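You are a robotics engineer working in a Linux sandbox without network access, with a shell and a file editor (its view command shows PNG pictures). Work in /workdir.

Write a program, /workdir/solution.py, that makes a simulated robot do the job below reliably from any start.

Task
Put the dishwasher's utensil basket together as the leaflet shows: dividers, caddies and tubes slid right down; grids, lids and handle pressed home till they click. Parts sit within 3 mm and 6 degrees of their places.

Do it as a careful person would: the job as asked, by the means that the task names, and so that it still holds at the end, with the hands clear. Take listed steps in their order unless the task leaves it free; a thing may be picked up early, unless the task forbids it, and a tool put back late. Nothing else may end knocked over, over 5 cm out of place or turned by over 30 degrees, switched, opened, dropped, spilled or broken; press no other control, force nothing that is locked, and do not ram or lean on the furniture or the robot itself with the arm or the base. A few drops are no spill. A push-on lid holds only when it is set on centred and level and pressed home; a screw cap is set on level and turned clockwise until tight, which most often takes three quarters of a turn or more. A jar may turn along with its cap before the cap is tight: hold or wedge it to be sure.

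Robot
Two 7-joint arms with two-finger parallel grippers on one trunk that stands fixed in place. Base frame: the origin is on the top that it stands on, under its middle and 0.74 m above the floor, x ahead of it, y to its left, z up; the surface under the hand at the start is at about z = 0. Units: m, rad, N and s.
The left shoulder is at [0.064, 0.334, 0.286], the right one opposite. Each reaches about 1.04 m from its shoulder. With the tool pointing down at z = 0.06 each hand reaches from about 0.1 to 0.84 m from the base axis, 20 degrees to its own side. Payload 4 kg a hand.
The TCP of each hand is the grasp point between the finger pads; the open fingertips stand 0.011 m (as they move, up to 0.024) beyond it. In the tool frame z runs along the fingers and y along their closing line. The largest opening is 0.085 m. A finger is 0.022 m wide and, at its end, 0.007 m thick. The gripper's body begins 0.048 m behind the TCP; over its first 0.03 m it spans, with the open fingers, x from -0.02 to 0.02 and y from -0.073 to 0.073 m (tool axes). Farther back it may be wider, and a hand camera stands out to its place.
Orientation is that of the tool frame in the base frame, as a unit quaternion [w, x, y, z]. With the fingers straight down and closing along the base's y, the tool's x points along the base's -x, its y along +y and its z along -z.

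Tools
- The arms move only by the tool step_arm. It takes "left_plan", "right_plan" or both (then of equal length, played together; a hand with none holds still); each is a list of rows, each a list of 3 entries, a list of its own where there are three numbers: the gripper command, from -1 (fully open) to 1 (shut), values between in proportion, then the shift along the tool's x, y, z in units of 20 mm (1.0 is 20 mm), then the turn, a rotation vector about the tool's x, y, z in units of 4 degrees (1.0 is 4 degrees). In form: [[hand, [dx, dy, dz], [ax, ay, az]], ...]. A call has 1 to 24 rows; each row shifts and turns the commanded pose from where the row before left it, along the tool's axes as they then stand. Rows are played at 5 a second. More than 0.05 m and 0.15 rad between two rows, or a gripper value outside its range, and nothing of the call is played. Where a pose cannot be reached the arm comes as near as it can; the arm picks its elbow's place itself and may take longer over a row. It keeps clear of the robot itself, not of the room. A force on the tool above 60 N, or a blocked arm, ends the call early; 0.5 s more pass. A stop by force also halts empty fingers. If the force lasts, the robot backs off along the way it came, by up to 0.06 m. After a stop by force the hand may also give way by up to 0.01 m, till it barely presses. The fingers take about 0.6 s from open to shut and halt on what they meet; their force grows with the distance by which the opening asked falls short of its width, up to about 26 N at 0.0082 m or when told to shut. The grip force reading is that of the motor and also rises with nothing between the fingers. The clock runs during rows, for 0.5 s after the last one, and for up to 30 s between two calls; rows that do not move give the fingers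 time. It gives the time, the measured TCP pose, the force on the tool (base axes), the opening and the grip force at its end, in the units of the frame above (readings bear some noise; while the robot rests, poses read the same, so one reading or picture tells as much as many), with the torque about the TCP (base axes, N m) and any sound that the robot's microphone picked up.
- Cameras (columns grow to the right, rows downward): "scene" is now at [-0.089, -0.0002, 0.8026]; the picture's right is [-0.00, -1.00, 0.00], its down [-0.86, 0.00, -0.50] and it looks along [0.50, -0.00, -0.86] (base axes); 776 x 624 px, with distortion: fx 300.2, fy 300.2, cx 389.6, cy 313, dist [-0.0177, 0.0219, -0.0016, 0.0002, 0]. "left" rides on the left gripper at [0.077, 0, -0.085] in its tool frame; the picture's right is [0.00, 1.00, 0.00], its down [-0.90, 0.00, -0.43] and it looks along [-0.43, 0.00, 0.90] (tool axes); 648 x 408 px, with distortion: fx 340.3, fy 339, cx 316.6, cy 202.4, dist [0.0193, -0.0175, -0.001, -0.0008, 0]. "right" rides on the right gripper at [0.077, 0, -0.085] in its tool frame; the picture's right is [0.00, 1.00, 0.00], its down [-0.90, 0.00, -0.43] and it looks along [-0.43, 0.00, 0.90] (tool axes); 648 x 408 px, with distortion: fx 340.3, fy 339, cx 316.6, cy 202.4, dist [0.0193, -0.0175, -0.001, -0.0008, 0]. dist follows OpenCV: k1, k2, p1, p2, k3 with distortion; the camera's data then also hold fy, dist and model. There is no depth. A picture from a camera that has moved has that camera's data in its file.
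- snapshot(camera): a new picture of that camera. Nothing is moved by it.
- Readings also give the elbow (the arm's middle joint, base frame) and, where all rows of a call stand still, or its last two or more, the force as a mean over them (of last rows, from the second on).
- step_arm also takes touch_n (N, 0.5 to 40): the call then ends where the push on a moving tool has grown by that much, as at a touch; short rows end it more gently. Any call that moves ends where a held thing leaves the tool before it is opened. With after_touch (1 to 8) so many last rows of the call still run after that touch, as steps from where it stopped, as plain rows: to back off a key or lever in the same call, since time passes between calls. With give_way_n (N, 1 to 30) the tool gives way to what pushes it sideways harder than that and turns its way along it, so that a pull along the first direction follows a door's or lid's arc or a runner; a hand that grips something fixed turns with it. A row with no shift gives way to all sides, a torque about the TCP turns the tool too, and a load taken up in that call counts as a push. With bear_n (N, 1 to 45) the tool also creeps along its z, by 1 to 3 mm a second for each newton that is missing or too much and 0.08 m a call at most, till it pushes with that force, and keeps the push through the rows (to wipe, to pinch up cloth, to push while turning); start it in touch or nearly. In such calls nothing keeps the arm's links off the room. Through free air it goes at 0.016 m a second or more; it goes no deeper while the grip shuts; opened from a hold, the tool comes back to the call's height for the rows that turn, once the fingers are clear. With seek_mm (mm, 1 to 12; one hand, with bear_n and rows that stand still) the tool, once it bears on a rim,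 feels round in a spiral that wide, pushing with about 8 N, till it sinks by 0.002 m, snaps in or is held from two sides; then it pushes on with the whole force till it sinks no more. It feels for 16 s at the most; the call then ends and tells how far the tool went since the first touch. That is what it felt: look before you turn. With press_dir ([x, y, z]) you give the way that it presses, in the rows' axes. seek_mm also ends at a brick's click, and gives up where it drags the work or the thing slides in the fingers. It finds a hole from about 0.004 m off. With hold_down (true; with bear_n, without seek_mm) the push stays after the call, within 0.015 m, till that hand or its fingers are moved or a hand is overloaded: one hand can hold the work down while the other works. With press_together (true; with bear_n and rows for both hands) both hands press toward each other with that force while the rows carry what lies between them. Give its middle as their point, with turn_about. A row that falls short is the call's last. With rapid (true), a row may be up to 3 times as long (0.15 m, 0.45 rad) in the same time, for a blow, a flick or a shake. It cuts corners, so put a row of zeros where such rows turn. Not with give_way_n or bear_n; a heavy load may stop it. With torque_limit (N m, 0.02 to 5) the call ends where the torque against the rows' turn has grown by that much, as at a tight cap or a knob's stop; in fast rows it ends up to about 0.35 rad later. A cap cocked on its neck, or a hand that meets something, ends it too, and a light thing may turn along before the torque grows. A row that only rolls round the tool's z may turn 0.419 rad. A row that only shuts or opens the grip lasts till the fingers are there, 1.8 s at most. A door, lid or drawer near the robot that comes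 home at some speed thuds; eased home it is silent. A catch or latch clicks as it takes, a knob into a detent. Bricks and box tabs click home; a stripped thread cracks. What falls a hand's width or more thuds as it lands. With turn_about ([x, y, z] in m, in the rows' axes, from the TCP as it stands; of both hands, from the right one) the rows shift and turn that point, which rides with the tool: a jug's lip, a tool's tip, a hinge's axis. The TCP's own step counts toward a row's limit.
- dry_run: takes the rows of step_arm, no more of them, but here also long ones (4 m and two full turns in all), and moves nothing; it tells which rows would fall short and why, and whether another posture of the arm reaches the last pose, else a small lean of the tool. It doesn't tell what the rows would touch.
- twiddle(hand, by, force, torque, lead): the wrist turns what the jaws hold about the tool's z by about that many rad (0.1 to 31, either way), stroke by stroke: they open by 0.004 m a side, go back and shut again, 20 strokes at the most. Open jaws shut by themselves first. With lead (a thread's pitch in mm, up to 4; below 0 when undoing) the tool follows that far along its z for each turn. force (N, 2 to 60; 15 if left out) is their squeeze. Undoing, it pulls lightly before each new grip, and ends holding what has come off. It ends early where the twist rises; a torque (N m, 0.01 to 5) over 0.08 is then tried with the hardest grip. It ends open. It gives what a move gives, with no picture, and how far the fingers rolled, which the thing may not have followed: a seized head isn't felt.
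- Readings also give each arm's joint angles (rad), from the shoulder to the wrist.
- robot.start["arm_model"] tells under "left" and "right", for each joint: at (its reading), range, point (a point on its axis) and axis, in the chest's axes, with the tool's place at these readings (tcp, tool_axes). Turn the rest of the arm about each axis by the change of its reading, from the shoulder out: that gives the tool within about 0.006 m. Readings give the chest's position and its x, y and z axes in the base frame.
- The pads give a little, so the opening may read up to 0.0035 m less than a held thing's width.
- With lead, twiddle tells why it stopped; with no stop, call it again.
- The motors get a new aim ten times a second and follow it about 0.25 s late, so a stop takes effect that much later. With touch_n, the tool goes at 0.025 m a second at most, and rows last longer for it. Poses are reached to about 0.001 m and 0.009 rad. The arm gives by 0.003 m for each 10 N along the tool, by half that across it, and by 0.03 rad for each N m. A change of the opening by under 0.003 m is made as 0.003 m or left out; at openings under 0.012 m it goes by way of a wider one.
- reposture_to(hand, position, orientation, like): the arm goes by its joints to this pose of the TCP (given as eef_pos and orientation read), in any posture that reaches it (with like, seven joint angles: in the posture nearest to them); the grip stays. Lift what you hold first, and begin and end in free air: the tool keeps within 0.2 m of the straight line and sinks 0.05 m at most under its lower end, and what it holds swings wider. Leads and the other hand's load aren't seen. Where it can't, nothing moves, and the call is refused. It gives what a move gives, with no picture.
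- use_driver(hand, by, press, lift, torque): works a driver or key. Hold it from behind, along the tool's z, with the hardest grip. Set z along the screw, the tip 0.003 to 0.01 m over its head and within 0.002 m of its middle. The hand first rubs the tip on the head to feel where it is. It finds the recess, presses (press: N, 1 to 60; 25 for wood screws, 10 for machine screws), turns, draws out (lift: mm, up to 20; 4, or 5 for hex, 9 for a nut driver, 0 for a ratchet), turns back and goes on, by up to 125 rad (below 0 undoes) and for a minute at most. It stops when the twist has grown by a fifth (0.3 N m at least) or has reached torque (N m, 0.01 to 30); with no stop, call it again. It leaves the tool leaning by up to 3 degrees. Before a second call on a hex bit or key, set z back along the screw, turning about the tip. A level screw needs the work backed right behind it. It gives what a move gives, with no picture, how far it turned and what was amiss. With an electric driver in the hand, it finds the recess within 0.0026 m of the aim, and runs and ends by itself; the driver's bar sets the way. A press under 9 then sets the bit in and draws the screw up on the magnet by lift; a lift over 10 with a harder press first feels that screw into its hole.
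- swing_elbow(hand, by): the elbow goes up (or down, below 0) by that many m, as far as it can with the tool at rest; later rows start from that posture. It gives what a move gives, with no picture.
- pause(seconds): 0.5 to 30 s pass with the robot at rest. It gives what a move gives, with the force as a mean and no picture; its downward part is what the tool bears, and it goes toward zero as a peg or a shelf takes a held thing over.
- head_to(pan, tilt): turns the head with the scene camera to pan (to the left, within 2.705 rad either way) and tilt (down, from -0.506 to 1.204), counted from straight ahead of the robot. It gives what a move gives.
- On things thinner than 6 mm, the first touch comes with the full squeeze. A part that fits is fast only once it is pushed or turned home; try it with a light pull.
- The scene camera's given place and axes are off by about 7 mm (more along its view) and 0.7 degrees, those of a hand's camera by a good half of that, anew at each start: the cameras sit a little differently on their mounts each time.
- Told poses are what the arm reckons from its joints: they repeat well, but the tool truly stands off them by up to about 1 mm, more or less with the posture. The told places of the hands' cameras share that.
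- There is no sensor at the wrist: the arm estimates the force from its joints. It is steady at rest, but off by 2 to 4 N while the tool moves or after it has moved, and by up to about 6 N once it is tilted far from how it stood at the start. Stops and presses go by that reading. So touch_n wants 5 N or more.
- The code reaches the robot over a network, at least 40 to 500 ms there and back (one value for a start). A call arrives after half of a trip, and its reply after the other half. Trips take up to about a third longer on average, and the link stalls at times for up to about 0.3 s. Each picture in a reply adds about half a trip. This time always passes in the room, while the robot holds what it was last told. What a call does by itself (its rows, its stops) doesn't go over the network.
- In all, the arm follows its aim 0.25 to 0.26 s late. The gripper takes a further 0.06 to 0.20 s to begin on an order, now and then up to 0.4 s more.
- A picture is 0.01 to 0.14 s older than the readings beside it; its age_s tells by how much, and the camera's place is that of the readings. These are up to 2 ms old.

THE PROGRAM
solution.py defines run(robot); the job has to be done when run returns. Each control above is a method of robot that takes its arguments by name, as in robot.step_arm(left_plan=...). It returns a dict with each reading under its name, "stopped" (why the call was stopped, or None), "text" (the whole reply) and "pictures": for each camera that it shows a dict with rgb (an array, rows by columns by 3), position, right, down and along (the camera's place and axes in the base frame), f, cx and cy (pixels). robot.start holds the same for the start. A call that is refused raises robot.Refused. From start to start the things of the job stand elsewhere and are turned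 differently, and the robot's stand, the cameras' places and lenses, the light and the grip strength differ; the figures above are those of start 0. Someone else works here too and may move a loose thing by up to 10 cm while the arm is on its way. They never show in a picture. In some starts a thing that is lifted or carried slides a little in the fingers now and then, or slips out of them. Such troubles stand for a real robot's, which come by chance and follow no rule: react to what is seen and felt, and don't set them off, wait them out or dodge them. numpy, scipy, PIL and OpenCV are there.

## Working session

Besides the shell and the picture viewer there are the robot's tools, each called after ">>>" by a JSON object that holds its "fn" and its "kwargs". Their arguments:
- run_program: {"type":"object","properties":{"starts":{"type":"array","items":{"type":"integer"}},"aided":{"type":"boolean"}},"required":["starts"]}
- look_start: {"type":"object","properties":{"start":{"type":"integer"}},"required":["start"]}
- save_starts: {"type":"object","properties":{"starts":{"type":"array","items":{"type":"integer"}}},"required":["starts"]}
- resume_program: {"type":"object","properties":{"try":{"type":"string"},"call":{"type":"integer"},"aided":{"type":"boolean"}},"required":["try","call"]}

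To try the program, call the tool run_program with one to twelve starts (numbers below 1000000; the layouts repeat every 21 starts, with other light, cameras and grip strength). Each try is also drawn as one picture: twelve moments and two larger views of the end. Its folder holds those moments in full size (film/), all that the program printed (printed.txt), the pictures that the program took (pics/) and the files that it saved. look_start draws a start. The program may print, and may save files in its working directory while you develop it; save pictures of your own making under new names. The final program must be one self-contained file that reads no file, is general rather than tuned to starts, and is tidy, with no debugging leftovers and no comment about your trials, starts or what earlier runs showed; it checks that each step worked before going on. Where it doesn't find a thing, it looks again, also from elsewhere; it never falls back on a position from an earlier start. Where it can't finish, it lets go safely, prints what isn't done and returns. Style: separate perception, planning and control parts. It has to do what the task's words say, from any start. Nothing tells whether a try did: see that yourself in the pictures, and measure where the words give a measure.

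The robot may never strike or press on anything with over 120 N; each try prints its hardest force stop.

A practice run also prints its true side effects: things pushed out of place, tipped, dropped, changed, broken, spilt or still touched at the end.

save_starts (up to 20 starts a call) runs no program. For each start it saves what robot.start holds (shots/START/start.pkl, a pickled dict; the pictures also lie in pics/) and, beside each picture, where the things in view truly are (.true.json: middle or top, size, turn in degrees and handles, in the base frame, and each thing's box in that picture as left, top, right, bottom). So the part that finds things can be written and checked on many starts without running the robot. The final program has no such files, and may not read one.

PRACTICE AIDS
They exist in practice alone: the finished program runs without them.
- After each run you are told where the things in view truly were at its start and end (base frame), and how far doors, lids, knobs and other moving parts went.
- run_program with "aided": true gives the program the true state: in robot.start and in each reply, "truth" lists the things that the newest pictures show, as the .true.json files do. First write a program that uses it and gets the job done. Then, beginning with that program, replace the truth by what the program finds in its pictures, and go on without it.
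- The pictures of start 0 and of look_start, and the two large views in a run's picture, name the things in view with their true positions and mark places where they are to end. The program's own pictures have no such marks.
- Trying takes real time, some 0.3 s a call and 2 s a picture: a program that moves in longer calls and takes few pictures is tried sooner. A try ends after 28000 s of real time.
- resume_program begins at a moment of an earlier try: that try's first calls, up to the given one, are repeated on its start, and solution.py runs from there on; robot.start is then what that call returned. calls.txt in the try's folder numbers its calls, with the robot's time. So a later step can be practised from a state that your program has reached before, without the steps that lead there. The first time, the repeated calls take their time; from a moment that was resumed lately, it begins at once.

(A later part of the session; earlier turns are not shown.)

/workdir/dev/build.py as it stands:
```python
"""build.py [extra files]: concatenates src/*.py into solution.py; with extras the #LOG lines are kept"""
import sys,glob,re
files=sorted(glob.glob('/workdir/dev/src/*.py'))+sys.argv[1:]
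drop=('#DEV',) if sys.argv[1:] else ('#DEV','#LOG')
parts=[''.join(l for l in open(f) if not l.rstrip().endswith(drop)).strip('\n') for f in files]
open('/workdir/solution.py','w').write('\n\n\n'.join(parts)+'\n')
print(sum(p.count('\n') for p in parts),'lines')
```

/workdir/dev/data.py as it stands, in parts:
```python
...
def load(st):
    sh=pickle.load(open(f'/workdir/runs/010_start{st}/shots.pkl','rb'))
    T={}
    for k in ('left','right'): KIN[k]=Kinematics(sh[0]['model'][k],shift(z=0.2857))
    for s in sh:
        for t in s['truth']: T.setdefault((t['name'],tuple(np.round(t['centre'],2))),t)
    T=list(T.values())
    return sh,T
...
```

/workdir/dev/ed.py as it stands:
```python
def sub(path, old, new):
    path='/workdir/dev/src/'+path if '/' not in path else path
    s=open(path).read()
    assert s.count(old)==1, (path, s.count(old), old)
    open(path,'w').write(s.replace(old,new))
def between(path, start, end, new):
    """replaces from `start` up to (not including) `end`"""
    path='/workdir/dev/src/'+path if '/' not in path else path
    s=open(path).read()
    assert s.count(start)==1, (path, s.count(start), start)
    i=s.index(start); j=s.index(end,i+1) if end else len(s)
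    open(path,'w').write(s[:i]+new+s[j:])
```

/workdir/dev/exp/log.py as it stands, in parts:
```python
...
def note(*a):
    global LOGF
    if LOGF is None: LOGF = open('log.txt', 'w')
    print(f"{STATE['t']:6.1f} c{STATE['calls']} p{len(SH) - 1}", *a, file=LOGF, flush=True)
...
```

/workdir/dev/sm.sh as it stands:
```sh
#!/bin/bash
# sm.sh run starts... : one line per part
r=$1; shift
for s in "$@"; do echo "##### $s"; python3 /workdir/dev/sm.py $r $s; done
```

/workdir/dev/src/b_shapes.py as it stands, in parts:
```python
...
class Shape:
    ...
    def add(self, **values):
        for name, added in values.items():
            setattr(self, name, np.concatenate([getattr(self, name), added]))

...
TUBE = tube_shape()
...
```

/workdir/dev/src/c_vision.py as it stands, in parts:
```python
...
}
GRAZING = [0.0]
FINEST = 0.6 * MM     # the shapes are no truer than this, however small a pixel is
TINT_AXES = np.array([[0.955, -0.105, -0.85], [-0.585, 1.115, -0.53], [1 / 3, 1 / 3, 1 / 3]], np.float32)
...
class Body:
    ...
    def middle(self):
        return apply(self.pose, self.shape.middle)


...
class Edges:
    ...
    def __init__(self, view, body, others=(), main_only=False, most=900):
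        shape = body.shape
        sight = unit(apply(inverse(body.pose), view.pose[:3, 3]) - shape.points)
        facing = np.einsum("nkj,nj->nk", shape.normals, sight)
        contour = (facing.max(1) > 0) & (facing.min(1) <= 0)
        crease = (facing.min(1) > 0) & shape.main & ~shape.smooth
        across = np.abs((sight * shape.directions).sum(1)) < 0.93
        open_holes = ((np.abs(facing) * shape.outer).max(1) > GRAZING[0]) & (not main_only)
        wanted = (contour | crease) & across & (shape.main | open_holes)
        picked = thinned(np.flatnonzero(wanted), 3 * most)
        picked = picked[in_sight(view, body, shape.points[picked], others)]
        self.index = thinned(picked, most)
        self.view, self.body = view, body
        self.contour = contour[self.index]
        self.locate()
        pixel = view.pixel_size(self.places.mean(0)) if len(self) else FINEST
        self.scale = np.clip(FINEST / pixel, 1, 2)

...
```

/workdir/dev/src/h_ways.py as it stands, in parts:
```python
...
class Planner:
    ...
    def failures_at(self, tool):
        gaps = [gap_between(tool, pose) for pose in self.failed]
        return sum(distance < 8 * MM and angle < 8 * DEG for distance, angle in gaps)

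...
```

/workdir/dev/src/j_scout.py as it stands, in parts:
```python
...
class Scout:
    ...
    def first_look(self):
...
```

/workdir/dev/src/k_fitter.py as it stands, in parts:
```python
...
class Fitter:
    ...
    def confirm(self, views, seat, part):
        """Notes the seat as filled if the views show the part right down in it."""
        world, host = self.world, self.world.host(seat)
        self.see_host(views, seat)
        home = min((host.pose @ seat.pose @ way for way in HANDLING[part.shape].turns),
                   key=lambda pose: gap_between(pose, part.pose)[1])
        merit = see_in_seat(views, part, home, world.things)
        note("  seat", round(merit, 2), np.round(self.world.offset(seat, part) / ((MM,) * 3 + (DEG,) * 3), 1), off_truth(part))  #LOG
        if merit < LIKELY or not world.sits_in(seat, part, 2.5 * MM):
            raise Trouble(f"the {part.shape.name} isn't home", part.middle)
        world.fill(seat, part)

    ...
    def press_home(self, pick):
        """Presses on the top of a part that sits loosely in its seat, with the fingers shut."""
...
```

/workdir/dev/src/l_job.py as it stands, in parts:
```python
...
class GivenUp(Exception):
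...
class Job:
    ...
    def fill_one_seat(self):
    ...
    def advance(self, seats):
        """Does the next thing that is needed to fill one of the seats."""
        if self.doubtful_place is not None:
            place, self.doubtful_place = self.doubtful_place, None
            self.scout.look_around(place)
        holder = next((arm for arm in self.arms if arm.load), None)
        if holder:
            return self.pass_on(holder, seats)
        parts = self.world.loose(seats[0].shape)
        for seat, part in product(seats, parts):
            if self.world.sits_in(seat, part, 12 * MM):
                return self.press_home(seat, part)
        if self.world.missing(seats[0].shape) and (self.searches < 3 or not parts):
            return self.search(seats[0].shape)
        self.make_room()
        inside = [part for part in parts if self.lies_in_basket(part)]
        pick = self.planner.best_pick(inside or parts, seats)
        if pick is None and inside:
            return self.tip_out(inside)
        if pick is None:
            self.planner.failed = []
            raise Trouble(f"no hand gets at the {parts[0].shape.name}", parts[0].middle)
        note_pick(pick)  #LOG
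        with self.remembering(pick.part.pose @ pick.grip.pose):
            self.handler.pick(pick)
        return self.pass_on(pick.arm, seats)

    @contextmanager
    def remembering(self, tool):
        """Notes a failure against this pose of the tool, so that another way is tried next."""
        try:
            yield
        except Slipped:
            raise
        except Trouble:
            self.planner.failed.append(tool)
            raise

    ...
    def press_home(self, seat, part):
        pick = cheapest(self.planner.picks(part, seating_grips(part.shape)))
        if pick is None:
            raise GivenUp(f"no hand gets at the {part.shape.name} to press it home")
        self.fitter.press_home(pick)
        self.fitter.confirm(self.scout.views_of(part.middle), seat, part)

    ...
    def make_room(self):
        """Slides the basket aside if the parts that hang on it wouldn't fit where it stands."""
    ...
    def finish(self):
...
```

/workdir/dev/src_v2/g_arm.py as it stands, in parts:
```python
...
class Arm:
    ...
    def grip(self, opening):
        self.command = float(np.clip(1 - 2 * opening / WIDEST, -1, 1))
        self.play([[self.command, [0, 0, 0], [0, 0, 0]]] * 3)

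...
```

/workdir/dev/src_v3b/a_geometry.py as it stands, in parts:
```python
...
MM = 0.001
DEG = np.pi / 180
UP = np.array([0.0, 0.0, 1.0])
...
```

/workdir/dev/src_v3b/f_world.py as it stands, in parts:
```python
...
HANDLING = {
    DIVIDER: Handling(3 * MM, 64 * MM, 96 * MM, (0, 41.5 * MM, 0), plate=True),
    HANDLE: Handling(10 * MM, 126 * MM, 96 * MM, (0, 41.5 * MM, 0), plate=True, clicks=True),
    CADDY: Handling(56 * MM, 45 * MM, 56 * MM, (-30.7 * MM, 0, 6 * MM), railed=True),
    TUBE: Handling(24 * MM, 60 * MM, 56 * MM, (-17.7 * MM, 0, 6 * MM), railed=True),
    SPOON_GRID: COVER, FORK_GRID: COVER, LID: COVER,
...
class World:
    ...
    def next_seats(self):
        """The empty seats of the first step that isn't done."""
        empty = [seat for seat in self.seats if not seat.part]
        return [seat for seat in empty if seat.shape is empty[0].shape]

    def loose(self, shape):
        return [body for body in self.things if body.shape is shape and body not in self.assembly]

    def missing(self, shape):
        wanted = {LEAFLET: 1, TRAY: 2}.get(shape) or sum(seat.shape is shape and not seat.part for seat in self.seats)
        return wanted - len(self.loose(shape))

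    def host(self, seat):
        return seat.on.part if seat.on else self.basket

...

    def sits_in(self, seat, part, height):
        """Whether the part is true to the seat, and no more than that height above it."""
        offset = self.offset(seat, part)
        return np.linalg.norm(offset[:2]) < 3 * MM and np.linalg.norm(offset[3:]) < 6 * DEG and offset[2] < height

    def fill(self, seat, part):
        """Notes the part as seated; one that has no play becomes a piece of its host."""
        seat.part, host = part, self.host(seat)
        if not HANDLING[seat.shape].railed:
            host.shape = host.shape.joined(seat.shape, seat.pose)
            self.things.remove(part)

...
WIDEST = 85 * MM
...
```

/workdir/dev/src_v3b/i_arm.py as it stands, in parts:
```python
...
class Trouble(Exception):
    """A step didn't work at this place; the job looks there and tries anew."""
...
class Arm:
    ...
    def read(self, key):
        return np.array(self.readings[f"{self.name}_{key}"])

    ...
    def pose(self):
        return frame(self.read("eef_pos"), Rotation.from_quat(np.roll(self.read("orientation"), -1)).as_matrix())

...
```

```bash
cd /workdir/dev; python3 - <<'E'
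from ed import *
sub('c_vision.py','GRAZING = [0.0]\n','')
sub('c_vision.py','GRAZING[0]','0.15')
between('f_world.py','    def sits_in(','    def fill(','''    def is_home(self, seat, part):
        offset = self.offset(seat, part)
        return np.linalg.norm(offset[:2]) < 3 * MM and np.linalg.norm(offset[3:]) < 6 * DEG and offset[2] < 2.5 * MM

    def lodges_in(self, seat, part):
        """Whether the part seems to have entered the seat, however far."""
        offset = self.offset(seat, part)
        askew = np.arccos(np.clip(part.pose[2, 2], -1, 1)) if part.shape is TUBE else np.linalg.norm(offset[3:])
        entered = offset[2] < max(HANDLING[part.shape].mouth - 15 * MM, 12 * MM)
        return np.linalg.norm(offset[:2]) < 5 * MM and askew < 8 * DEG and entered

''')
sub('k_fitter.py','not world.sits_in(seat, part, 2.5 * MM)','not world.is_home(seat, part)')
sub('l_job.py','''            if self.world.sits_in(seat, part, 12 * MM):
                return self.press_home(seat, part)
''','''            home = self.world.host(seat).pose @ seat.pose
            if self.world.lodges_in(seat, part) and not self.planner.failures_at(home):
                with self.remembering(home):
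                    return self.press_home(seat, part)
''')
sub('l_job.py','''            raise GivenUp(f"no hand gets at the {part.shape.name} to press it home")''','''            raise Trouble(f"no hand gets at the {part.shape.name} to press it home")''')
sub('l_job.py','''    def remembering(self, tool):
        """Notes a failure against this pose of the tool, so that another way is tried next."""''','''    def remembering(self, pose):
        """Notes a failure against this pose, so that another way is tried next."""''')
sub('l_job.py','self.planner.failed.append(tool)','self.planner.failed.append(pose)')
E
python3 build.py exp/log.py; cat sm.py
```

```text
2679 lines
import sys,re
import numpy as np
out=[];cur=None
def nums(s): return [float(x) for x in re.findall(r'-?\d+\.?\d*',s)]
for l in open(f'/workdir/runs/{int(sys.argv[1]):03d}_start{sys.argv[2]}/log.txt'):
    l=re.sub(r'\s+',' ',l.strip()); m=re.match(r'(\S+) c(\d+) p(\d+) (.*)',l)
    if not m: out.append('\n  '+l[:160]); continue
    t,c,p,r=m.groups()
    if r.startswith('=='):
        w=re.match(r'== (.*?) (left|right) .* (seat|PINCH\d+) lean (\d+)',r)
        out.append(f"\nc{c} p{p} {w[1]} {w[2][0]}{'' if w[3]=='seat' else ' '+w[3]}{'' if w[4]=='0' else ' L'+w[4]}:")
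    elif r.startswith('work'):
        n=nums(r)
        if max(map(abs,n[2:5]))>2.5 or max(map(abs,n[5:8]))>2.5: out.append(f' HELD@p{p}{[round(x) for x in n[2:8]]}'.replace(', ',','))
        elif max(map(abs,n[8:11]))>2.5: out.append(f' HOST@p{p}{[round(x) for x in n[8:14]]}'.replace(', ',','))
        elif min(n[:2])<0.55: out.append(f' q{n[0]},{n[1]}')
        else: out.append('.')
    elif r.startswith('entry'):
        if 'None' not in r: out.append(f' STUCK@p{p}')
    elif r.startswith('down'):
        if abs(nums(r)[0])>3: out.append(f' down{nums(r)[0]}')
    elif r.startswith('pressed'): out.append(' click' if 'True' in r else ' NOCLICK')
    elif r.startswith('seat'):
        n=nums(r); out.append(' ok' if n[0]>.55 and max(map(abs,n[1:4]))<2 and max(map(abs,n[4:7]))<2.5 else f' seat{n[:7]}'.replace(', ',','))
    elif r.startswith('see'):
        n=nums(r)
        if n[0]<0.6 or max(map(abs,n[1:4]))>3 or (len(n)>9 and max(map(abs,n[7:10]))>3): out.append(f' see{n[0]}{[round(x) for x in n[1:11]]}'.replace(', ',','))
    elif r.startswith('watcher'):
        if 'False' in r: out.append(' NOWATCH')
    elif r.startswith('-> seat') or r.startswith('route') and 'None' not in r: pass
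    elif r.startswith('follow basket') and nums(r)[0]>0.6 and max(map(abs,nums(r)[1:7]))<3: pass
    elif r.startswith('recheck tray') or r.startswith('short') and max(map(abs,nums(r)[:6]))<4.5: pass
    elif r.startswith('recheck'):
        n=nums(r)
        if n[0]<0.55 or max(map(abs,n[1:4]))>3: out.append(f' <{r[:70]}>')
    elif r.startswith(('miss ','gripped','world','basket [')): pass
    elif r.startswith('mount'):
        if 'False' in r: out.append(' '+r)
    else:
        s=f' <{r[:110]}@p{p}>'
        if not out or out[-1]!=s: out.append(s)
txt=''.join(out)
txt=re.sub(r'(.{25,400}?)\1+',r'\1 (repeated)',txt)
print(txt.replace('the ','').replace('truth','T'))
```

>>> {"fn": "run_program", "kwargs": {"starts": [0,7,9,10], "aided": true}}

```text
start 0: the program ran to its end; ended at 1255 s after 646 calls; force stops 0; side effects: none; picture: runs/018_start0/film.png
truly, at the start (base frame, m): utensil basket middle [0.424, 0.058, 0.05], turned -107.0 degrees; basket divider middle [0.413, 0.401, 0.052], turned -99.0 degrees; side caddy middle [0.273, 0.426, 0.039], turned -96.0 degrees; chopstick tube middle [0.456, -0.24, 0.044], turned -180.0 degrees; basket divider middle [0.401, 0.327, 0.052], turned -99.0 degrees; side caddy middle [0.285, 0.279, 0.039], turned 145.0 degrees; chopstick tube middle [0.456, -0.32, 0.044], turned -180.0 degrees; caddy lid middle [0.36, -0.28, 0.017], turned -90.0 degrees; fork grid middle [0.245, -0.202, 0.017], turned -90.0 degrees; spoon grid middle [0.245, -0.28, 0.017], turned -90.0 degrees; caddy lid middle [0.36, -0.358, 0.017], turned -90.0 degrees; fork grid middle [0.245, -0.358, 0.017], turned -90.0 degrees; spoon grid middle [0.37, -0.202, 0.017], turned -90.0 degrees; basket handle middle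 [0.388, 0.252, 0.082], turned -99.0 degrees; grid tray middle [0.34, -0.28, 0.006], turned -90.0 degrees; utensil basket leaflet middle [0.64, 0.035, 0.133], turned -90.0 degrees
truly, at the end (base frame, m): utensil basket middle [0.404, 0.027, 0.05], turned -108.0 degrees; basket divider middle [0.391, -0.024, 0.052], turned -108.0 degrees; side caddy middle [0.449, 0.149, 0.035], turned 71.0 degrees; chopstick tube middle [0.334, -0.004, 0.04], turned 162.0 degrees; basket divider middle [0.424, 0.075, 0.052], turned -108.0 degrees; side caddy middle [0.367, -0.099, 0.035], turned -108.0 degrees; chopstick tube middle [0.366, 0.094, 0.04], turned 162.0 degrees; caddy lid middle [0.366, -0.102, 0.075], turned 72.0 degrees; fork grid middle [0.383, -0.049, 0.105], turned -109.0 degrees; spoon grid middle [0.416, 0.05, 0.105], turned -108.0 degrees; caddy lid middle [0.45, 0.153, 0.075], turned -109.0 degrees; fork grid middle [0.432, 0.099, 0.105], turned -109.0 degrees; spoon grid middle [0.399, 0.001, 0.105], turned 71.0 degrees; basket handle middle [0.407, 0.025, 0.082], turned 71.0 degrees; checked napkin middle [0.13, -0.619, 0.017], its own corners [[0.077, -0.616, 0.025], [0.139, -0.707, 0.003], [0.106, -0.661, 0.032], [0.07, -0.508, 0.003]], 19% lying open; divider tray middle [0.342, 0.337, 0.012], turned -99.0 degrees
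The basket is put together.

start 7: the program ran to its end; ended at 1299 s after 621 calls; force stops 0; side effects: none; picture: runs/018_start7/film.png
truly, at the start (base frame, m): utensil basket middle [0.445, 0.104, 0.05], turned -91.0 degrees; basket divider middle [0.407, 0.522, 0.052], turned -95.0 degrees; side caddy middle [0.23, 0.541, 0.039], turned -154.0 degrees; chopstick tube middle [0.441, -0.202, 0.044], turned 172.0 degrees; basket divider middle [0.4, 0.447, 0.052], turned -95.0 degrees; side caddy middle [0.248, 0.378, 0.039], turned 16.0 degrees; chopstick tube middle [0.43, -0.281, 0.044], turned 172.0 degrees; caddy lid middle [0.341, -0.228, 0.017], turned -98.0 degrees; fork grid middle [0.253, -0.158, 0.017], turned 0.0 degrees; spoon grid middle [0.145, -0.208, 0.016], turned -96.0 degrees; caddy lid middle [0.33, -0.305, 0.017], turned -98.0 degrees; fork grid middle [0.216, -0.289, 0.017], turned -98.0 degrees; spoon grid middle [0.362, -0.152, 0.017], turned -98.0 degrees; basket handle middle [0.393, 0.371, 0.082], turned -95.0 degrees; utensil basket leaflet middle [0.631, 0.199, 0.133], turned -93.0 degrees; grid tray middle [0.321, -0.225, 0.006], turned -98.0 degrees
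truly, at the end (base frame, m): utensil basket middle [0.443, 0.105, 0.05], turned -91.0 degrees; basket divider middle [0.446, 0.157, 0.052], turned -91.0 degrees; side caddy middle [0.445, -0.025, 0.035], turned -91.0 degrees; chopstick tube middle [0.385, 0.054, 0.04], turned 179.0 degrees; basket divider middle [0.446, 0.053, 0.052], turned 89.0 degrees; side caddy middle [0.448, 0.236, 0.035], turned 89.0 degrees; chopstick tube middle [0.386, 0.158, 0.04], turned 179.0 degrees; caddy lid middle [0.445, -0.029, 0.075], turned 89.0 degrees; fork grid middle [0.445, 0.027, 0.105], turned 89.0 degrees; spoon grid middle [0.447, 0.131, 0.105], turned 89.0 degrees; caddy lid middle [0.448, 0.24, 0.075], turned 89.0 degrees; fork grid middle [0.447, 0.183, 0.105], turned 90.0 degrees; spoon grid middle [0.446, 0.079, 0.105], turned 89.0 degrees; basket handle middle [0.446, 0.105, 0.082], turned 89.0 degrees; checked napkin middle [0.13, -0.519, 0.017], its own corners [[0.077, -0.516, 0.025], [0.139, -0.607, 0.003], [0.106, -0.561, 0.032], [0.07, -0.408, 0.003]], 19% lying open; divider tray middle [0.34, 0.453, 0.012], turned -95.0 degrees
The basket is put together.

start 9: the program ran to its end; ended at 1256 s after 683 calls; force stops 0; side effects: none; picture: runs/018_start9/film.png
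truly, at the start (base frame, m): utensil basket middle [0.438, 0.193, 0.05], turned 87.0 degrees; basket divider middle [0.4, 0.525, 0.052], turned -90.0 degrees; side caddy middle [0.291, 0.517, 0.039], turned -23.0 degrees; chopstick tube middle [0.456, -0.14, 0.044], turned -180.0 degrees; basket divider middle [0.4, 0.45, 0.052], turned -90.0 degrees; side caddy middle [0.301, 0.417, 0.039], turned 130.0 degrees; chopstick tube middle [0.456, -0.22, 0.044], turned -180.0 degrees; caddy lid middle [0.36, -0.18, 0.017], turned -90.0 degrees; fork grid middle [0.245, -0.102, 0.017], turned -90.0 degrees; spoon grid middle [0.245, -0.18, 0.017], turned -90.0 degrees; caddy lid middle [0.36, -0.258, 0.017], turned -90.0 degrees; fork grid middle [0.245, -0.258, 0.017], turned -90.0 degrees; spoon grid middle [0.37, -0.102, 0.017], turned -90.0 degrees; basket handle middle [0.4, 0.374, 0.082], turned -90.0 degrees; utensil basket leaflet middle [0.625, 0.153, 0.133], turned -87.0 degrees; grid tray middle [0.34, -0.18, 0.006], turned -90.0 degrees
truly, at the end (base frame, m): utensil basket middle [0.431, 0.158, 0.05], turned 87.0 degrees; basket divider middle [0.425, 0.106, 0.052], turned 87.0 degrees; side caddy middle [0.433, 0.288, 0.035], turned 88.0 degrees; chopstick tube middle [0.487, 0.103, 0.04], turned -2.0 degrees; basket divider middle [0.43, 0.21, 0.052], turned -93.0 degrees; side caddy middle [0.422, 0.027, 0.035], turned -93.0 degrees; chopstick tube middle [0.491, 0.207, 0.04], turned -3.0 degrees; caddy lid middle [0.421, 0.024, 0.075], turned 87.0 degrees; fork grid middle [0.424, 0.08, 0.105], turned 87.0 degrees; spoon grid middle [0.429, 0.184, 0.105], turned 87.0 degrees; caddy lid middle [0.433, 0.292, 0.075], turned 88.0 degrees; fork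 grid middle [0.431, 0.236, 0.105], turned 87.0 degrees; spoon grid middle [0.426, 0.132, 0.105], turned -93.0 degrees; basket handle middle [0.427, 0.158, 0.082], turned -93.0 degrees; checked napkin middle [0.13, -0.519, 0.017], its own corners [[0.077, -0.516, 0.025], [0.139, -0.607, 0.003], [0.106, -0.561, 0.032], [0.07, -0.408, 0.003]], 19% lying open; divider tray middle [0.34, 0.45, 0.012], turned -90.0 degrees
The basket is put together.

start 10: the program ran to its end; ended at 1378 s after 639 calls; force stops 0; side effects: none; picture: runs/018_start10/film.png
truly, at the start (base frame, m): utensil basket middle [0.457, 0.091, 0.05], turned 93.0 degrees; basket divider middle [0.392, 0.521, 0.052], turned -94.0 degrees; side caddy middle [0.259, 0.528, 0.039], turned 152.0 degrees; chopstick tube middle [0.456, -0.14, 0.044], turned -180.0 degrees; basket divider middle [0.387, 0.446, 0.052], turned -94.0 degrees; side caddy middle [0.27, 0.377, 0.039], turned -47.0 degrees; chopstick tube middle [0.456, -0.22, 0.044], turned -180.0 degrees; caddy lid middle [0.36, -0.18, 0.017], turned -90.0 degrees; fork grid middle [0.081, -0.12, 0.013], turned 11.0 degrees; spoon grid middle [0.245, -0.18, 0.017], turned -90.0 degrees; caddy lid middle [0.36, -0.258, 0.017], turned -90.0 degrees; fork grid middle [0.245, -0.258, 0.017], turned -90.0 degrees; spoon grid middle [0.37, -0.102, 0.017], turned -90.0 degrees; basket handle middle [0.382, 0.37, 0.082], turned -94.0 degrees; utensil basket leaflet middle [0.627, 0.167, 0.133], turned -90.0 degrees; grid tray middle [0.34, -0.18, 0.006], turned -90.0 degrees
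truly, at the end (base frame, m): utensil basket middle [0.435, 0.108, 0.05], turned 93.0 degrees; basket divider middle [0.434, 0.056, 0.052], turned -87.0 degrees; side caddy middle [0.425, 0.239, 0.035], turned 93.0 degrees; chopstick tube middle [0.495, 0.059, 0.04], turned 3.0 degrees; basket divider middle [0.428, 0.16, 0.052], turned 93.0 degrees; side caddy middle [0.438, -0.022, 0.035], turned -87.0 degrees; chopstick tube middle [0.49, 0.162, 0.04], turned 3.0 degrees; caddy lid middle [0.425, 0.242, 0.075], turned -87.0 degrees; fork grid middle [0.435, 0.03, 0.105], turned -87.0 degrees; spoon grid middle [0.433, 0.082, 0.105], turned 93.0 degrees; caddy lid middle [0.439, -0.026, 0.075], turned 93.0 degrees; fork grid middle [0.427, 0.186, 0.105], turned 93.0 degrees; spoon grid middle [0.43, 0.134, 0.105], turned 93.0 degrees; basket handle middle [0.431, 0.108, 0.082], turned 93.0 degrees; checked napkin middle [0.13, -0.519, 0.017], its own corners [[0.077, -0.516, 0.025], [0.139, -0.607, 0.003], [0.106, -0.561, 0.032], [0.07, -0.408, 0.003]], 19% lying open; divider tray middle [0.327, 0.45, 0.012], turned -94.0 degrees
The basket is put together.
```

```bash
cd /workdir/dev; ./sm.sh 18 0 7 9 10
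```

```text
##### 0
 <slide basket left [-15. -30. 0. 0. 0. 0.]@p17> <slid 0.78 [-1.4 0.3 -0. -0. 0. -0.4]@p19>
c69 p19 divider l L1:... ok
c108 p28 divider l L1: see0.48[0,0,0,0,0,0,-1,0,0,0]... ok
c152 p38 spoon grid r:... click ok
c195 p47 spoon grid l:... click ok
c237 p56 fork grid r L12:.. click ok
c275 p63 fork grid l L12: HELD@p66[0,0,5,0,-2,0].. click ok
c317 p72 caddy r L12: HELD@p75[-1,0,4,0,-2,0].. ok
c357 p81 caddy l PINCH10: see0.56[-25,1,4,0,0,89,1,0,3,91] <TROUBLE caddy isn't as it was@p82>
c365 p82 caddy l L12: see0.76[-5,-4,-2,0,0,-90,0,0,0,0] <TROUBLE caddy isn't as it was@p83>
c371 p83 caddy l PINCH57 L20: <-> STOPOVER [0.24 0.09 0. ] 180 0.0@p84>
c391 p85 caddy l:.... ok
c433 p96 caddy lid r L1:... click ok
c477 p105 caddy lid r:... click ok
c524 p114 tube r L1:... ok
c563 p123 tube r:... seat[0.55,-0.1,-0.2,-1.6,-0.1,1.2,0.3]
c600 p132 handle l L1:... click ok <cpu 117@p141>
##### 7

c56 p17 divider l:.... ok
c99 p28 divider l:.... ok
c142 p39 spoon grid r L1:.... click ok
c192 p50 spoon grid r L32:... click ok
c236 p59 fork grid r L2:... click ok
c279 p68 fork grid l: HELD@p71[-1,0,7,0,-1,0].. click ok
c322 p77 caddy l:... ok
c362 p86 caddy l L22:... ok
c405 p95 caddy lid r L1:... click ok
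c449 p104 caddy lid r L12:... click ok
c496 p113 tube r: HELD@p116[-9,0,-1,0,-7,-1].. ok
c533 p122 tube r:... ok
c570 p131 handle l: HELD@p134[-3,0,-1,0,0,0]... click ok <cpu 108@p142>
##### 9
 <slide basket left [ -5. -35. 0. 0. 0. 0.]@p17> <slid 0.75 [ 0.3 0.5 0. 0. 0. -0.1]@p19>
c69 p19 divider l:... ok
c108 p28 divider l: HELD@p31[2,1,6,0,0,0]. ok
c141 p35 spoon grid r L1:... click ok
c188 p44 spoon grid r L12:... click ok
c235 p53 fork grid r L1: see0.0[-2,-2,2,1,1,1,8,58,4,6] see0.0[-2,2,0,0,0,0,7,62,2,6] <TROUBLE fork grid isn't where it was@p55> <recheck fork grid 0.0 [-0. -2. 0.6 0.1 0.1 1.3]> <tumbled fork grid 1.03 0.82 [ 0.236 -0.159 0.018] 1 T[-0.4, 1.6, 1.3, -0.4] tilt 0@p59>
c259 p59 fork grid r L13:. HELD@p64[2,1,5,0,2,0]. click ok
c303 p68 fork grid l L1:... down4.3 HELD@p77[0,1,3,0,-1,0].. click ok
c363 p83 caddy l: HELD@p86[-2,1,6,0,-1,0].. ok
c403 p92 caddy l L12:.... ok
c449 p103 caddy lid r L1:... click ok
c496 p112 caddy lid r L23: HELD@p115[3,1,6,0,6,0]... click ok
c548 p123 tube r L12:. HELD@p128[-5,0,-3,0,-3,0]. ok
c585 p132 tube l L12:.... ok
c629 p143 handle l L1: HELD@p146[1,0,5,0,0,0].... click ok <cpu 121@p156>
##### 10
 <slide basket left [-20. 20. 0. 0. 0. 0.]@p17> <slid 0.74 [ 0.9 -0.4 0.1 0. 0. -0.2]@p19>
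c69 p19 divider l:... ok
c109 p28 divider l:.. ok
c141 p35 spoon grid r L1: <missed 0.0 [0.2 0.6 0.2 0.1 0.1 0.1]@p36> <TROUBLE fingers didn't close on spoon grid@p36> <recheck spoon grid 0.37 [ -5.7 -17.7 0.2 0.4 -0.1 1.7]> <tumbled spoon grid 1.12 0.82 [ 0.324 -0.121 0.017] 0 T[0.6, -0.2, 0.1, -0.4] tilt 0@p40>
c166 p40 spoon grid r:... click ok
c210 p49 spoon grid r L12:... click ok
c256 p58 fork grid l:... click ok
c299 p67 fork grid r L22:... click ok
c343 p76 caddy l:... ok
c383 p85 caddy l L12:... ok
c427 p94 caddy lid r L1:.... click ok
c478 p105 caddy lid r L12:... click ok
c524 p114 tube r L12:... ok
c561 p123 tube l L12:... ok
c600 p132 handle l: HELD@p135[-3,0,-2,0,-1,0]. click ok <cpu 126@p139>
```

```bash
cd /workdir/dev; cp -r src src_v4; python3 build.py; python3 -m pyflakes ../solution.py 2>/dev/null | head; grep -n "note\|STATE\|LOG" ../solution.py | head
```

```text
2588 lines
```

>>> {"fn": "run_program", "kwargs": {"starts": [11,12]}}

```text
start 11: the program ran to its end; ended at 1162 s after 604 calls; force stops 0; side effects: none; picture: runs/019_start11/film.png
truly, at the start (base frame, m): utensil basket middle [0.42, 0.09, 0.05], turned -103.0 degrees; basket divider middle [0.404, 0.475, 0.052], turned -91.0 degrees; side caddy middle [0.241, 0.457, 0.039], turned -87.0 degrees; chopstick tube middle [0.456, -0.19, 0.044], turned -180.0 degrees; basket divider middle [0.402, 0.4, 0.052], turned -91.0 degrees; side caddy middle [0.252, 0.348, 0.039], turned -1.0 degrees; chopstick tube middle [0.456, -0.27, 0.044], turned -180.0 degrees; caddy lid middle [0.36, -0.23, 0.017], turned -90.0 degrees; fork grid middle [0.27, -0.138, 0.017], turned 160.0 degrees; spoon grid middle [0.245, -0.23, 0.017], turned -90.0 degrees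; caddy lid middle [0.36, -0.308, 0.017], turned -90.0 degrees; fork grid middle [0.245, -0.308, 0.017], turned -90.0 degrees; spoon grid middle [0.37, -0.152, 0.017], turned -90.0 degrees; basket handle middle [0.4, 0.323, 0.082], turned -91.0 degrees; utensil basket leaflet middle [0.631, 0.064, 0.133], turned -87.0 degrees; grid tray middle [0.34, -0.23, 0.006], turned -90.0 degrees
truly, at the end (base frame, m): utensil basket middle [0.422, 0.091, 0.05], turned -103.0 degrees; basket divider middle [0.439, 0.142, 0.052], turned -104.0 degrees; side caddy middle [0.396, -0.037, 0.035], turned -103.0 degrees; chopstick tube middle [0.355, 0.055, 0.04], turned 166.0 degrees; basket divider middle [0.414, 0.04, 0.052], turned 77.0 degrees; side caddy middle [0.457, 0.217, 0.035], turned 76.0 degrees; chopstick tube middle [0.379, 0.156, 0.04], turned 166.0 degrees; caddy lid middle [0.395, -0.04, 0.075], turned 77.0 degrees; fork grid middle [0.408, 0.015, 0.105], turned 77.0 degrees; spoon grid middle [0.432, 0.116, 0.105], turned -104.0 degrees; caddy lid middle [0.458, 0.221, 0.075], turned -104.0 degrees; fork grid middle [0.444, 0.166, 0.105], turned -103.0 degrees; spoon grid middle [0.42, 0.065, 0.105], turned 77.0 degrees; basket handle middle [0.426, 0.091, 0.082], turned -104.0 degrees; checked napkin middle [0.13, -0.569, 0.017], its own corners [[0.077, -0.566, 0.025], [0.139, -0.657, 0.003], [0.106, -0.611, 0.032], [0.07, -0.458, 0.003]], 19% lying open; divider tray middle [0.342, 0.401, 0.012], turned -91.0 degrees
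The basket is put together.

start 12: the program ran to its end; ended at 1385 s after 641 calls; force stops 0; side effects: none; picture: runs/019_start12/film.png
truly, at the start (base frame, m): utensil basket middle [0.425, 0.169, 0.05], turned 108.0 degrees; basket divider middle [0.409, 0.514, 0.052], turned -89.0 degrees; side caddy middle [0.26, 0.492, 0.039], turned 1.0 degrees; chopstick tube middle [0.456, -0.14, 0.044], turned -180.0 degrees; basket divider middle [0.41, 0.439, 0.052], turned -89.0 degrees; side caddy middle [0.287, 0.389, 0.039], turned -77.0 degrees; chopstick tube middle [0.456, -0.22, 0.044], turned -180.0 degrees; caddy lid middle [0.36, -0.18, 0.017], turned -90.0 degrees; fork grid middle [0.245, -0.102, 0.017], turned -90.0 degrees; spoon grid middle [0.245, -0.18, 0.017], turned -90.0 degrees; caddy lid middle [0.36, -0.258, 0.017], turned -90.0 degrees; fork grid middle [0.245, -0.258, 0.017], turned -90.0 degrees; spoon grid middle [0.37, -0.102, 0.017], turned -90.0 degrees; basket handle middle [0.411, 0.363, 0.082], turned -89.0 degrees; grid tray middle [0.34, -0.18, 0.006], turned -90.0 degrees; utensil basket leaflet middle [0.631, 0.149, 0.133], turned -90.0 degrees
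truly, at the end (base frame, m): utensil basket middle [0.426, 0.148, 0.05], turned 105.0 degrees; basket divider middle [0.436, 0.097, 0.052], turned -75.0 degrees; side caddy middle [0.389, 0.273, 0.035], turned 105.0 degrees; chopstick tube middle [0.469, 0.213, 0.04], turned 15.0 degrees; basket divider middle [0.409, 0.197, 0.052], turned -75.0 degrees; side caddy middle [0.457, 0.021, 0.035], turned -75.0 degrees; chopstick tube middle [0.496, 0.112, 0.04], turned 15.0 degrees; caddy lid middle [0.458, 0.017, 0.075], turned 105.0 degrees; fork grid middle [0.443, 0.072, 0.105], turned 105.0 degrees; spoon grid middle [0.416, 0.172, 0.105], turned 105.0 degrees; caddy lid middle [0.388, 0.277, 0.075], turned 105.0 degrees; fork grid middle [0.403, 0.222, 0.105], turned -75.0 degrees; spoon grid middle [0.43, 0.122, 0.105], turned 104.0 degrees; basket handle middle [0.423, 0.147, 0.082], turned 105.0 degrees; checked napkin middle [0.13, -0.519, 0.017], its own corners [[0.077, -0.516, 0.025], [0.139, -0.607, 0.003], [0.106, -0.561, 0.032], [0.07, -0.408, 0.003]], 19% lying open; divider tray middle [0.35, 0.437, 0.012], turned -89.0 degrees
The basket is put together.
```

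```bash
cd /workdir; cp solution.py dev/clean_v4.py; ls runs/019_start11 runs/019_start11/film | head -40; ls runs/019_start11/pics | tail -3; cat runs/019_start11/printed.txt | head; du -sh runs; df -h /workdir | tail -1
```

```text
runs/019_start11:
calls.txt
film
film.png
pics
printed.txt
solution.py

runs/019_start11/film:
00_0s.png
01_56s.png
02_101s.png
03_148s.png
04_214s.png
05_295s.png
06_366s.png
07_509s.png
08_629s.png
09_863s.png
10_1017s.png
11_1162s.png
651_left.png
653_right.json
653_right.png
The basket is put together.
3.4G	runs
/dev/vda        252G  4.9G   77G   6% /
```

View /workdir/runs/019_start11/film.png

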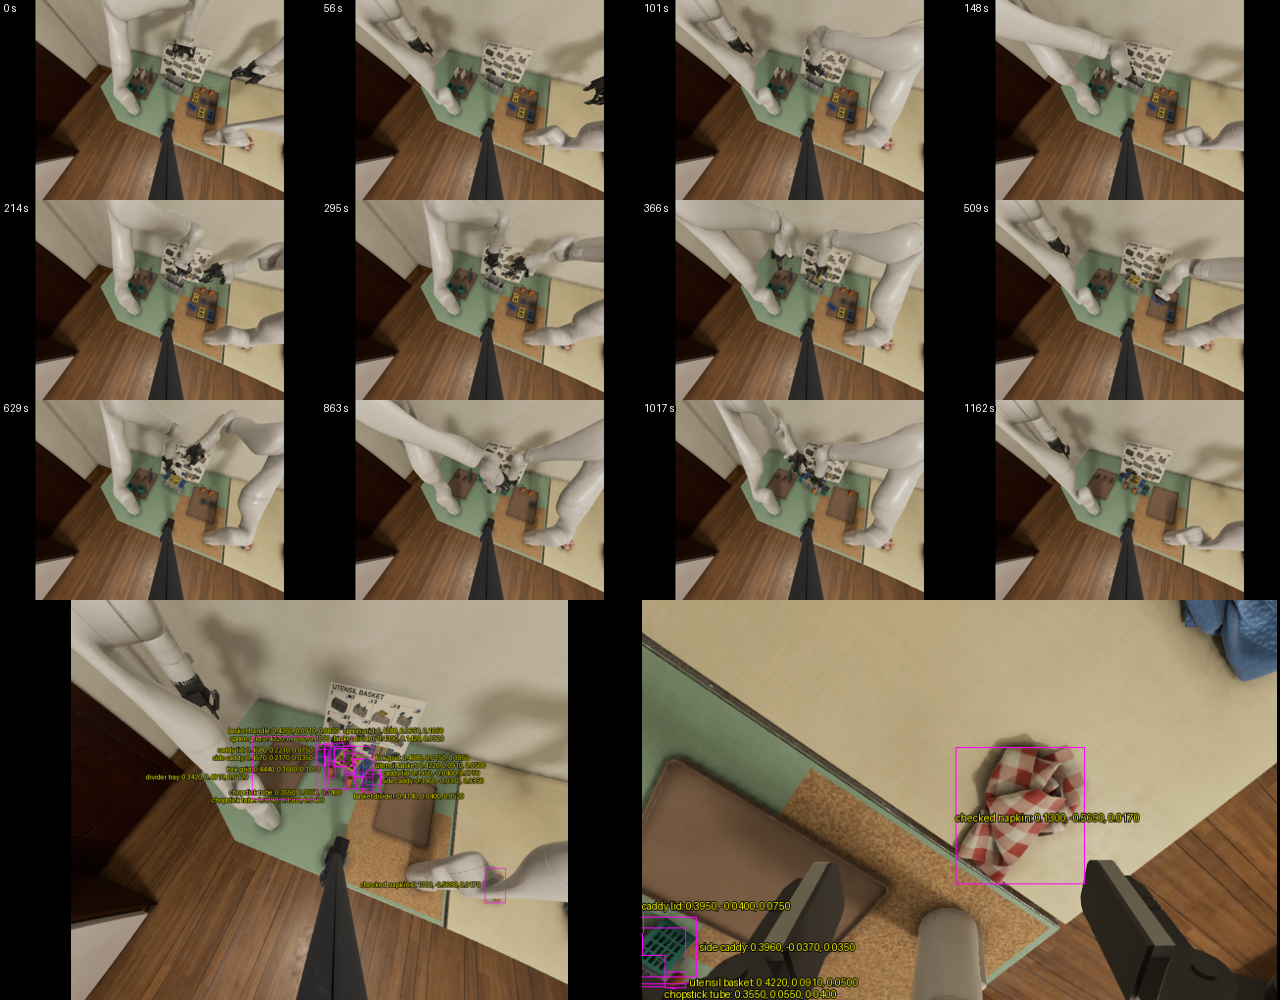

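```bash
cd /workdir/dev; cat > exp/inject.py <<'E'
CFG = eval(open('/workdir/dev/cfg.txt').read())
_call = Arm.call
INJ = dict(load=None, left=-1, done=set())
def _inject(self, control, **arguments):
    if self.load is not None and self.load.shape.name != 'basket':
        if 'rng' not in INJ: INJ['rng'] = np.random.default_rng(int(STATE['job'].world.basket.middle[0] * 1e3) + CFG['seed'])
        if INJ['load'] is not self.load:
            INJ['load'] = self.load; w = STATE['job'].world; key = sum(s.part is not None for s in w.seats) + 13 - len(w.seats)
            INJ['left'] = INJ['rng'].integers(*CFG.get('when', (1, 11))) if key not in INJ['done'] and INJ['rng'].uniform() < CFG['prob'].get(self.load.shape.name, CFG['prob']['default']) else -1
            INJ['done'].add(key)
        INJ['left'] -= 1
        if INJ['left'] == 0:
            row = lambda c: {f'{self.name}_plan': [[c, [0, 0, 0], [0, 0, 0]]] * 3}
            self.robot.step_arm(**row(float(np.clip(1 - 2 * (self.grip.width + 8 * MM) / WIDEST, -1, 1)))); self.robot.step_arm(**row(self.command))
            STATE['calls'] += 2
            note('INJECT', self.load.shape.name, np.round(self.load.middle, 3))
            control, arguments = 'pause', dict(seconds=0.5); self.aim = self.pose
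    return _call(self, control, **arguments)
Arm.call = _inject
def experiment(job):
    w = job.world
    job.scout.first_look()
    job.make_room()
    for name in CFG.get('skip', ()):
        w.seats = [s for s in w.seats if s.shape.name != name]
    while w.next_seats() and w.next_seats()[0].shape.name != CFG.get('until'):
        try:
            job.fill_one_seat()
        except (Trouble, GivenUp) as reason:
            note('GIVEN UP', reason)
            shape = w.next_seats()[0].shape
            w.seats = [s for s in w.seats if s.part or not (s.shape is shape or s.on and not s.on.part)]
            if any(a.load for a in job.arms): break
    job.finish()
E
python3 - <<'E'
from ed import *
sub('f_world.py','return wanted - len(self.loose(shape))','return max(0, wanted - len(self.loose(shape)))')
E
echo "dict(seed=1, prob=dict(default=1.0), until='spoon grid', when=(2,12))" > cfg.txt; python3 build.py exp/log.py exp/inject.py
```

```text
2712 lines
```

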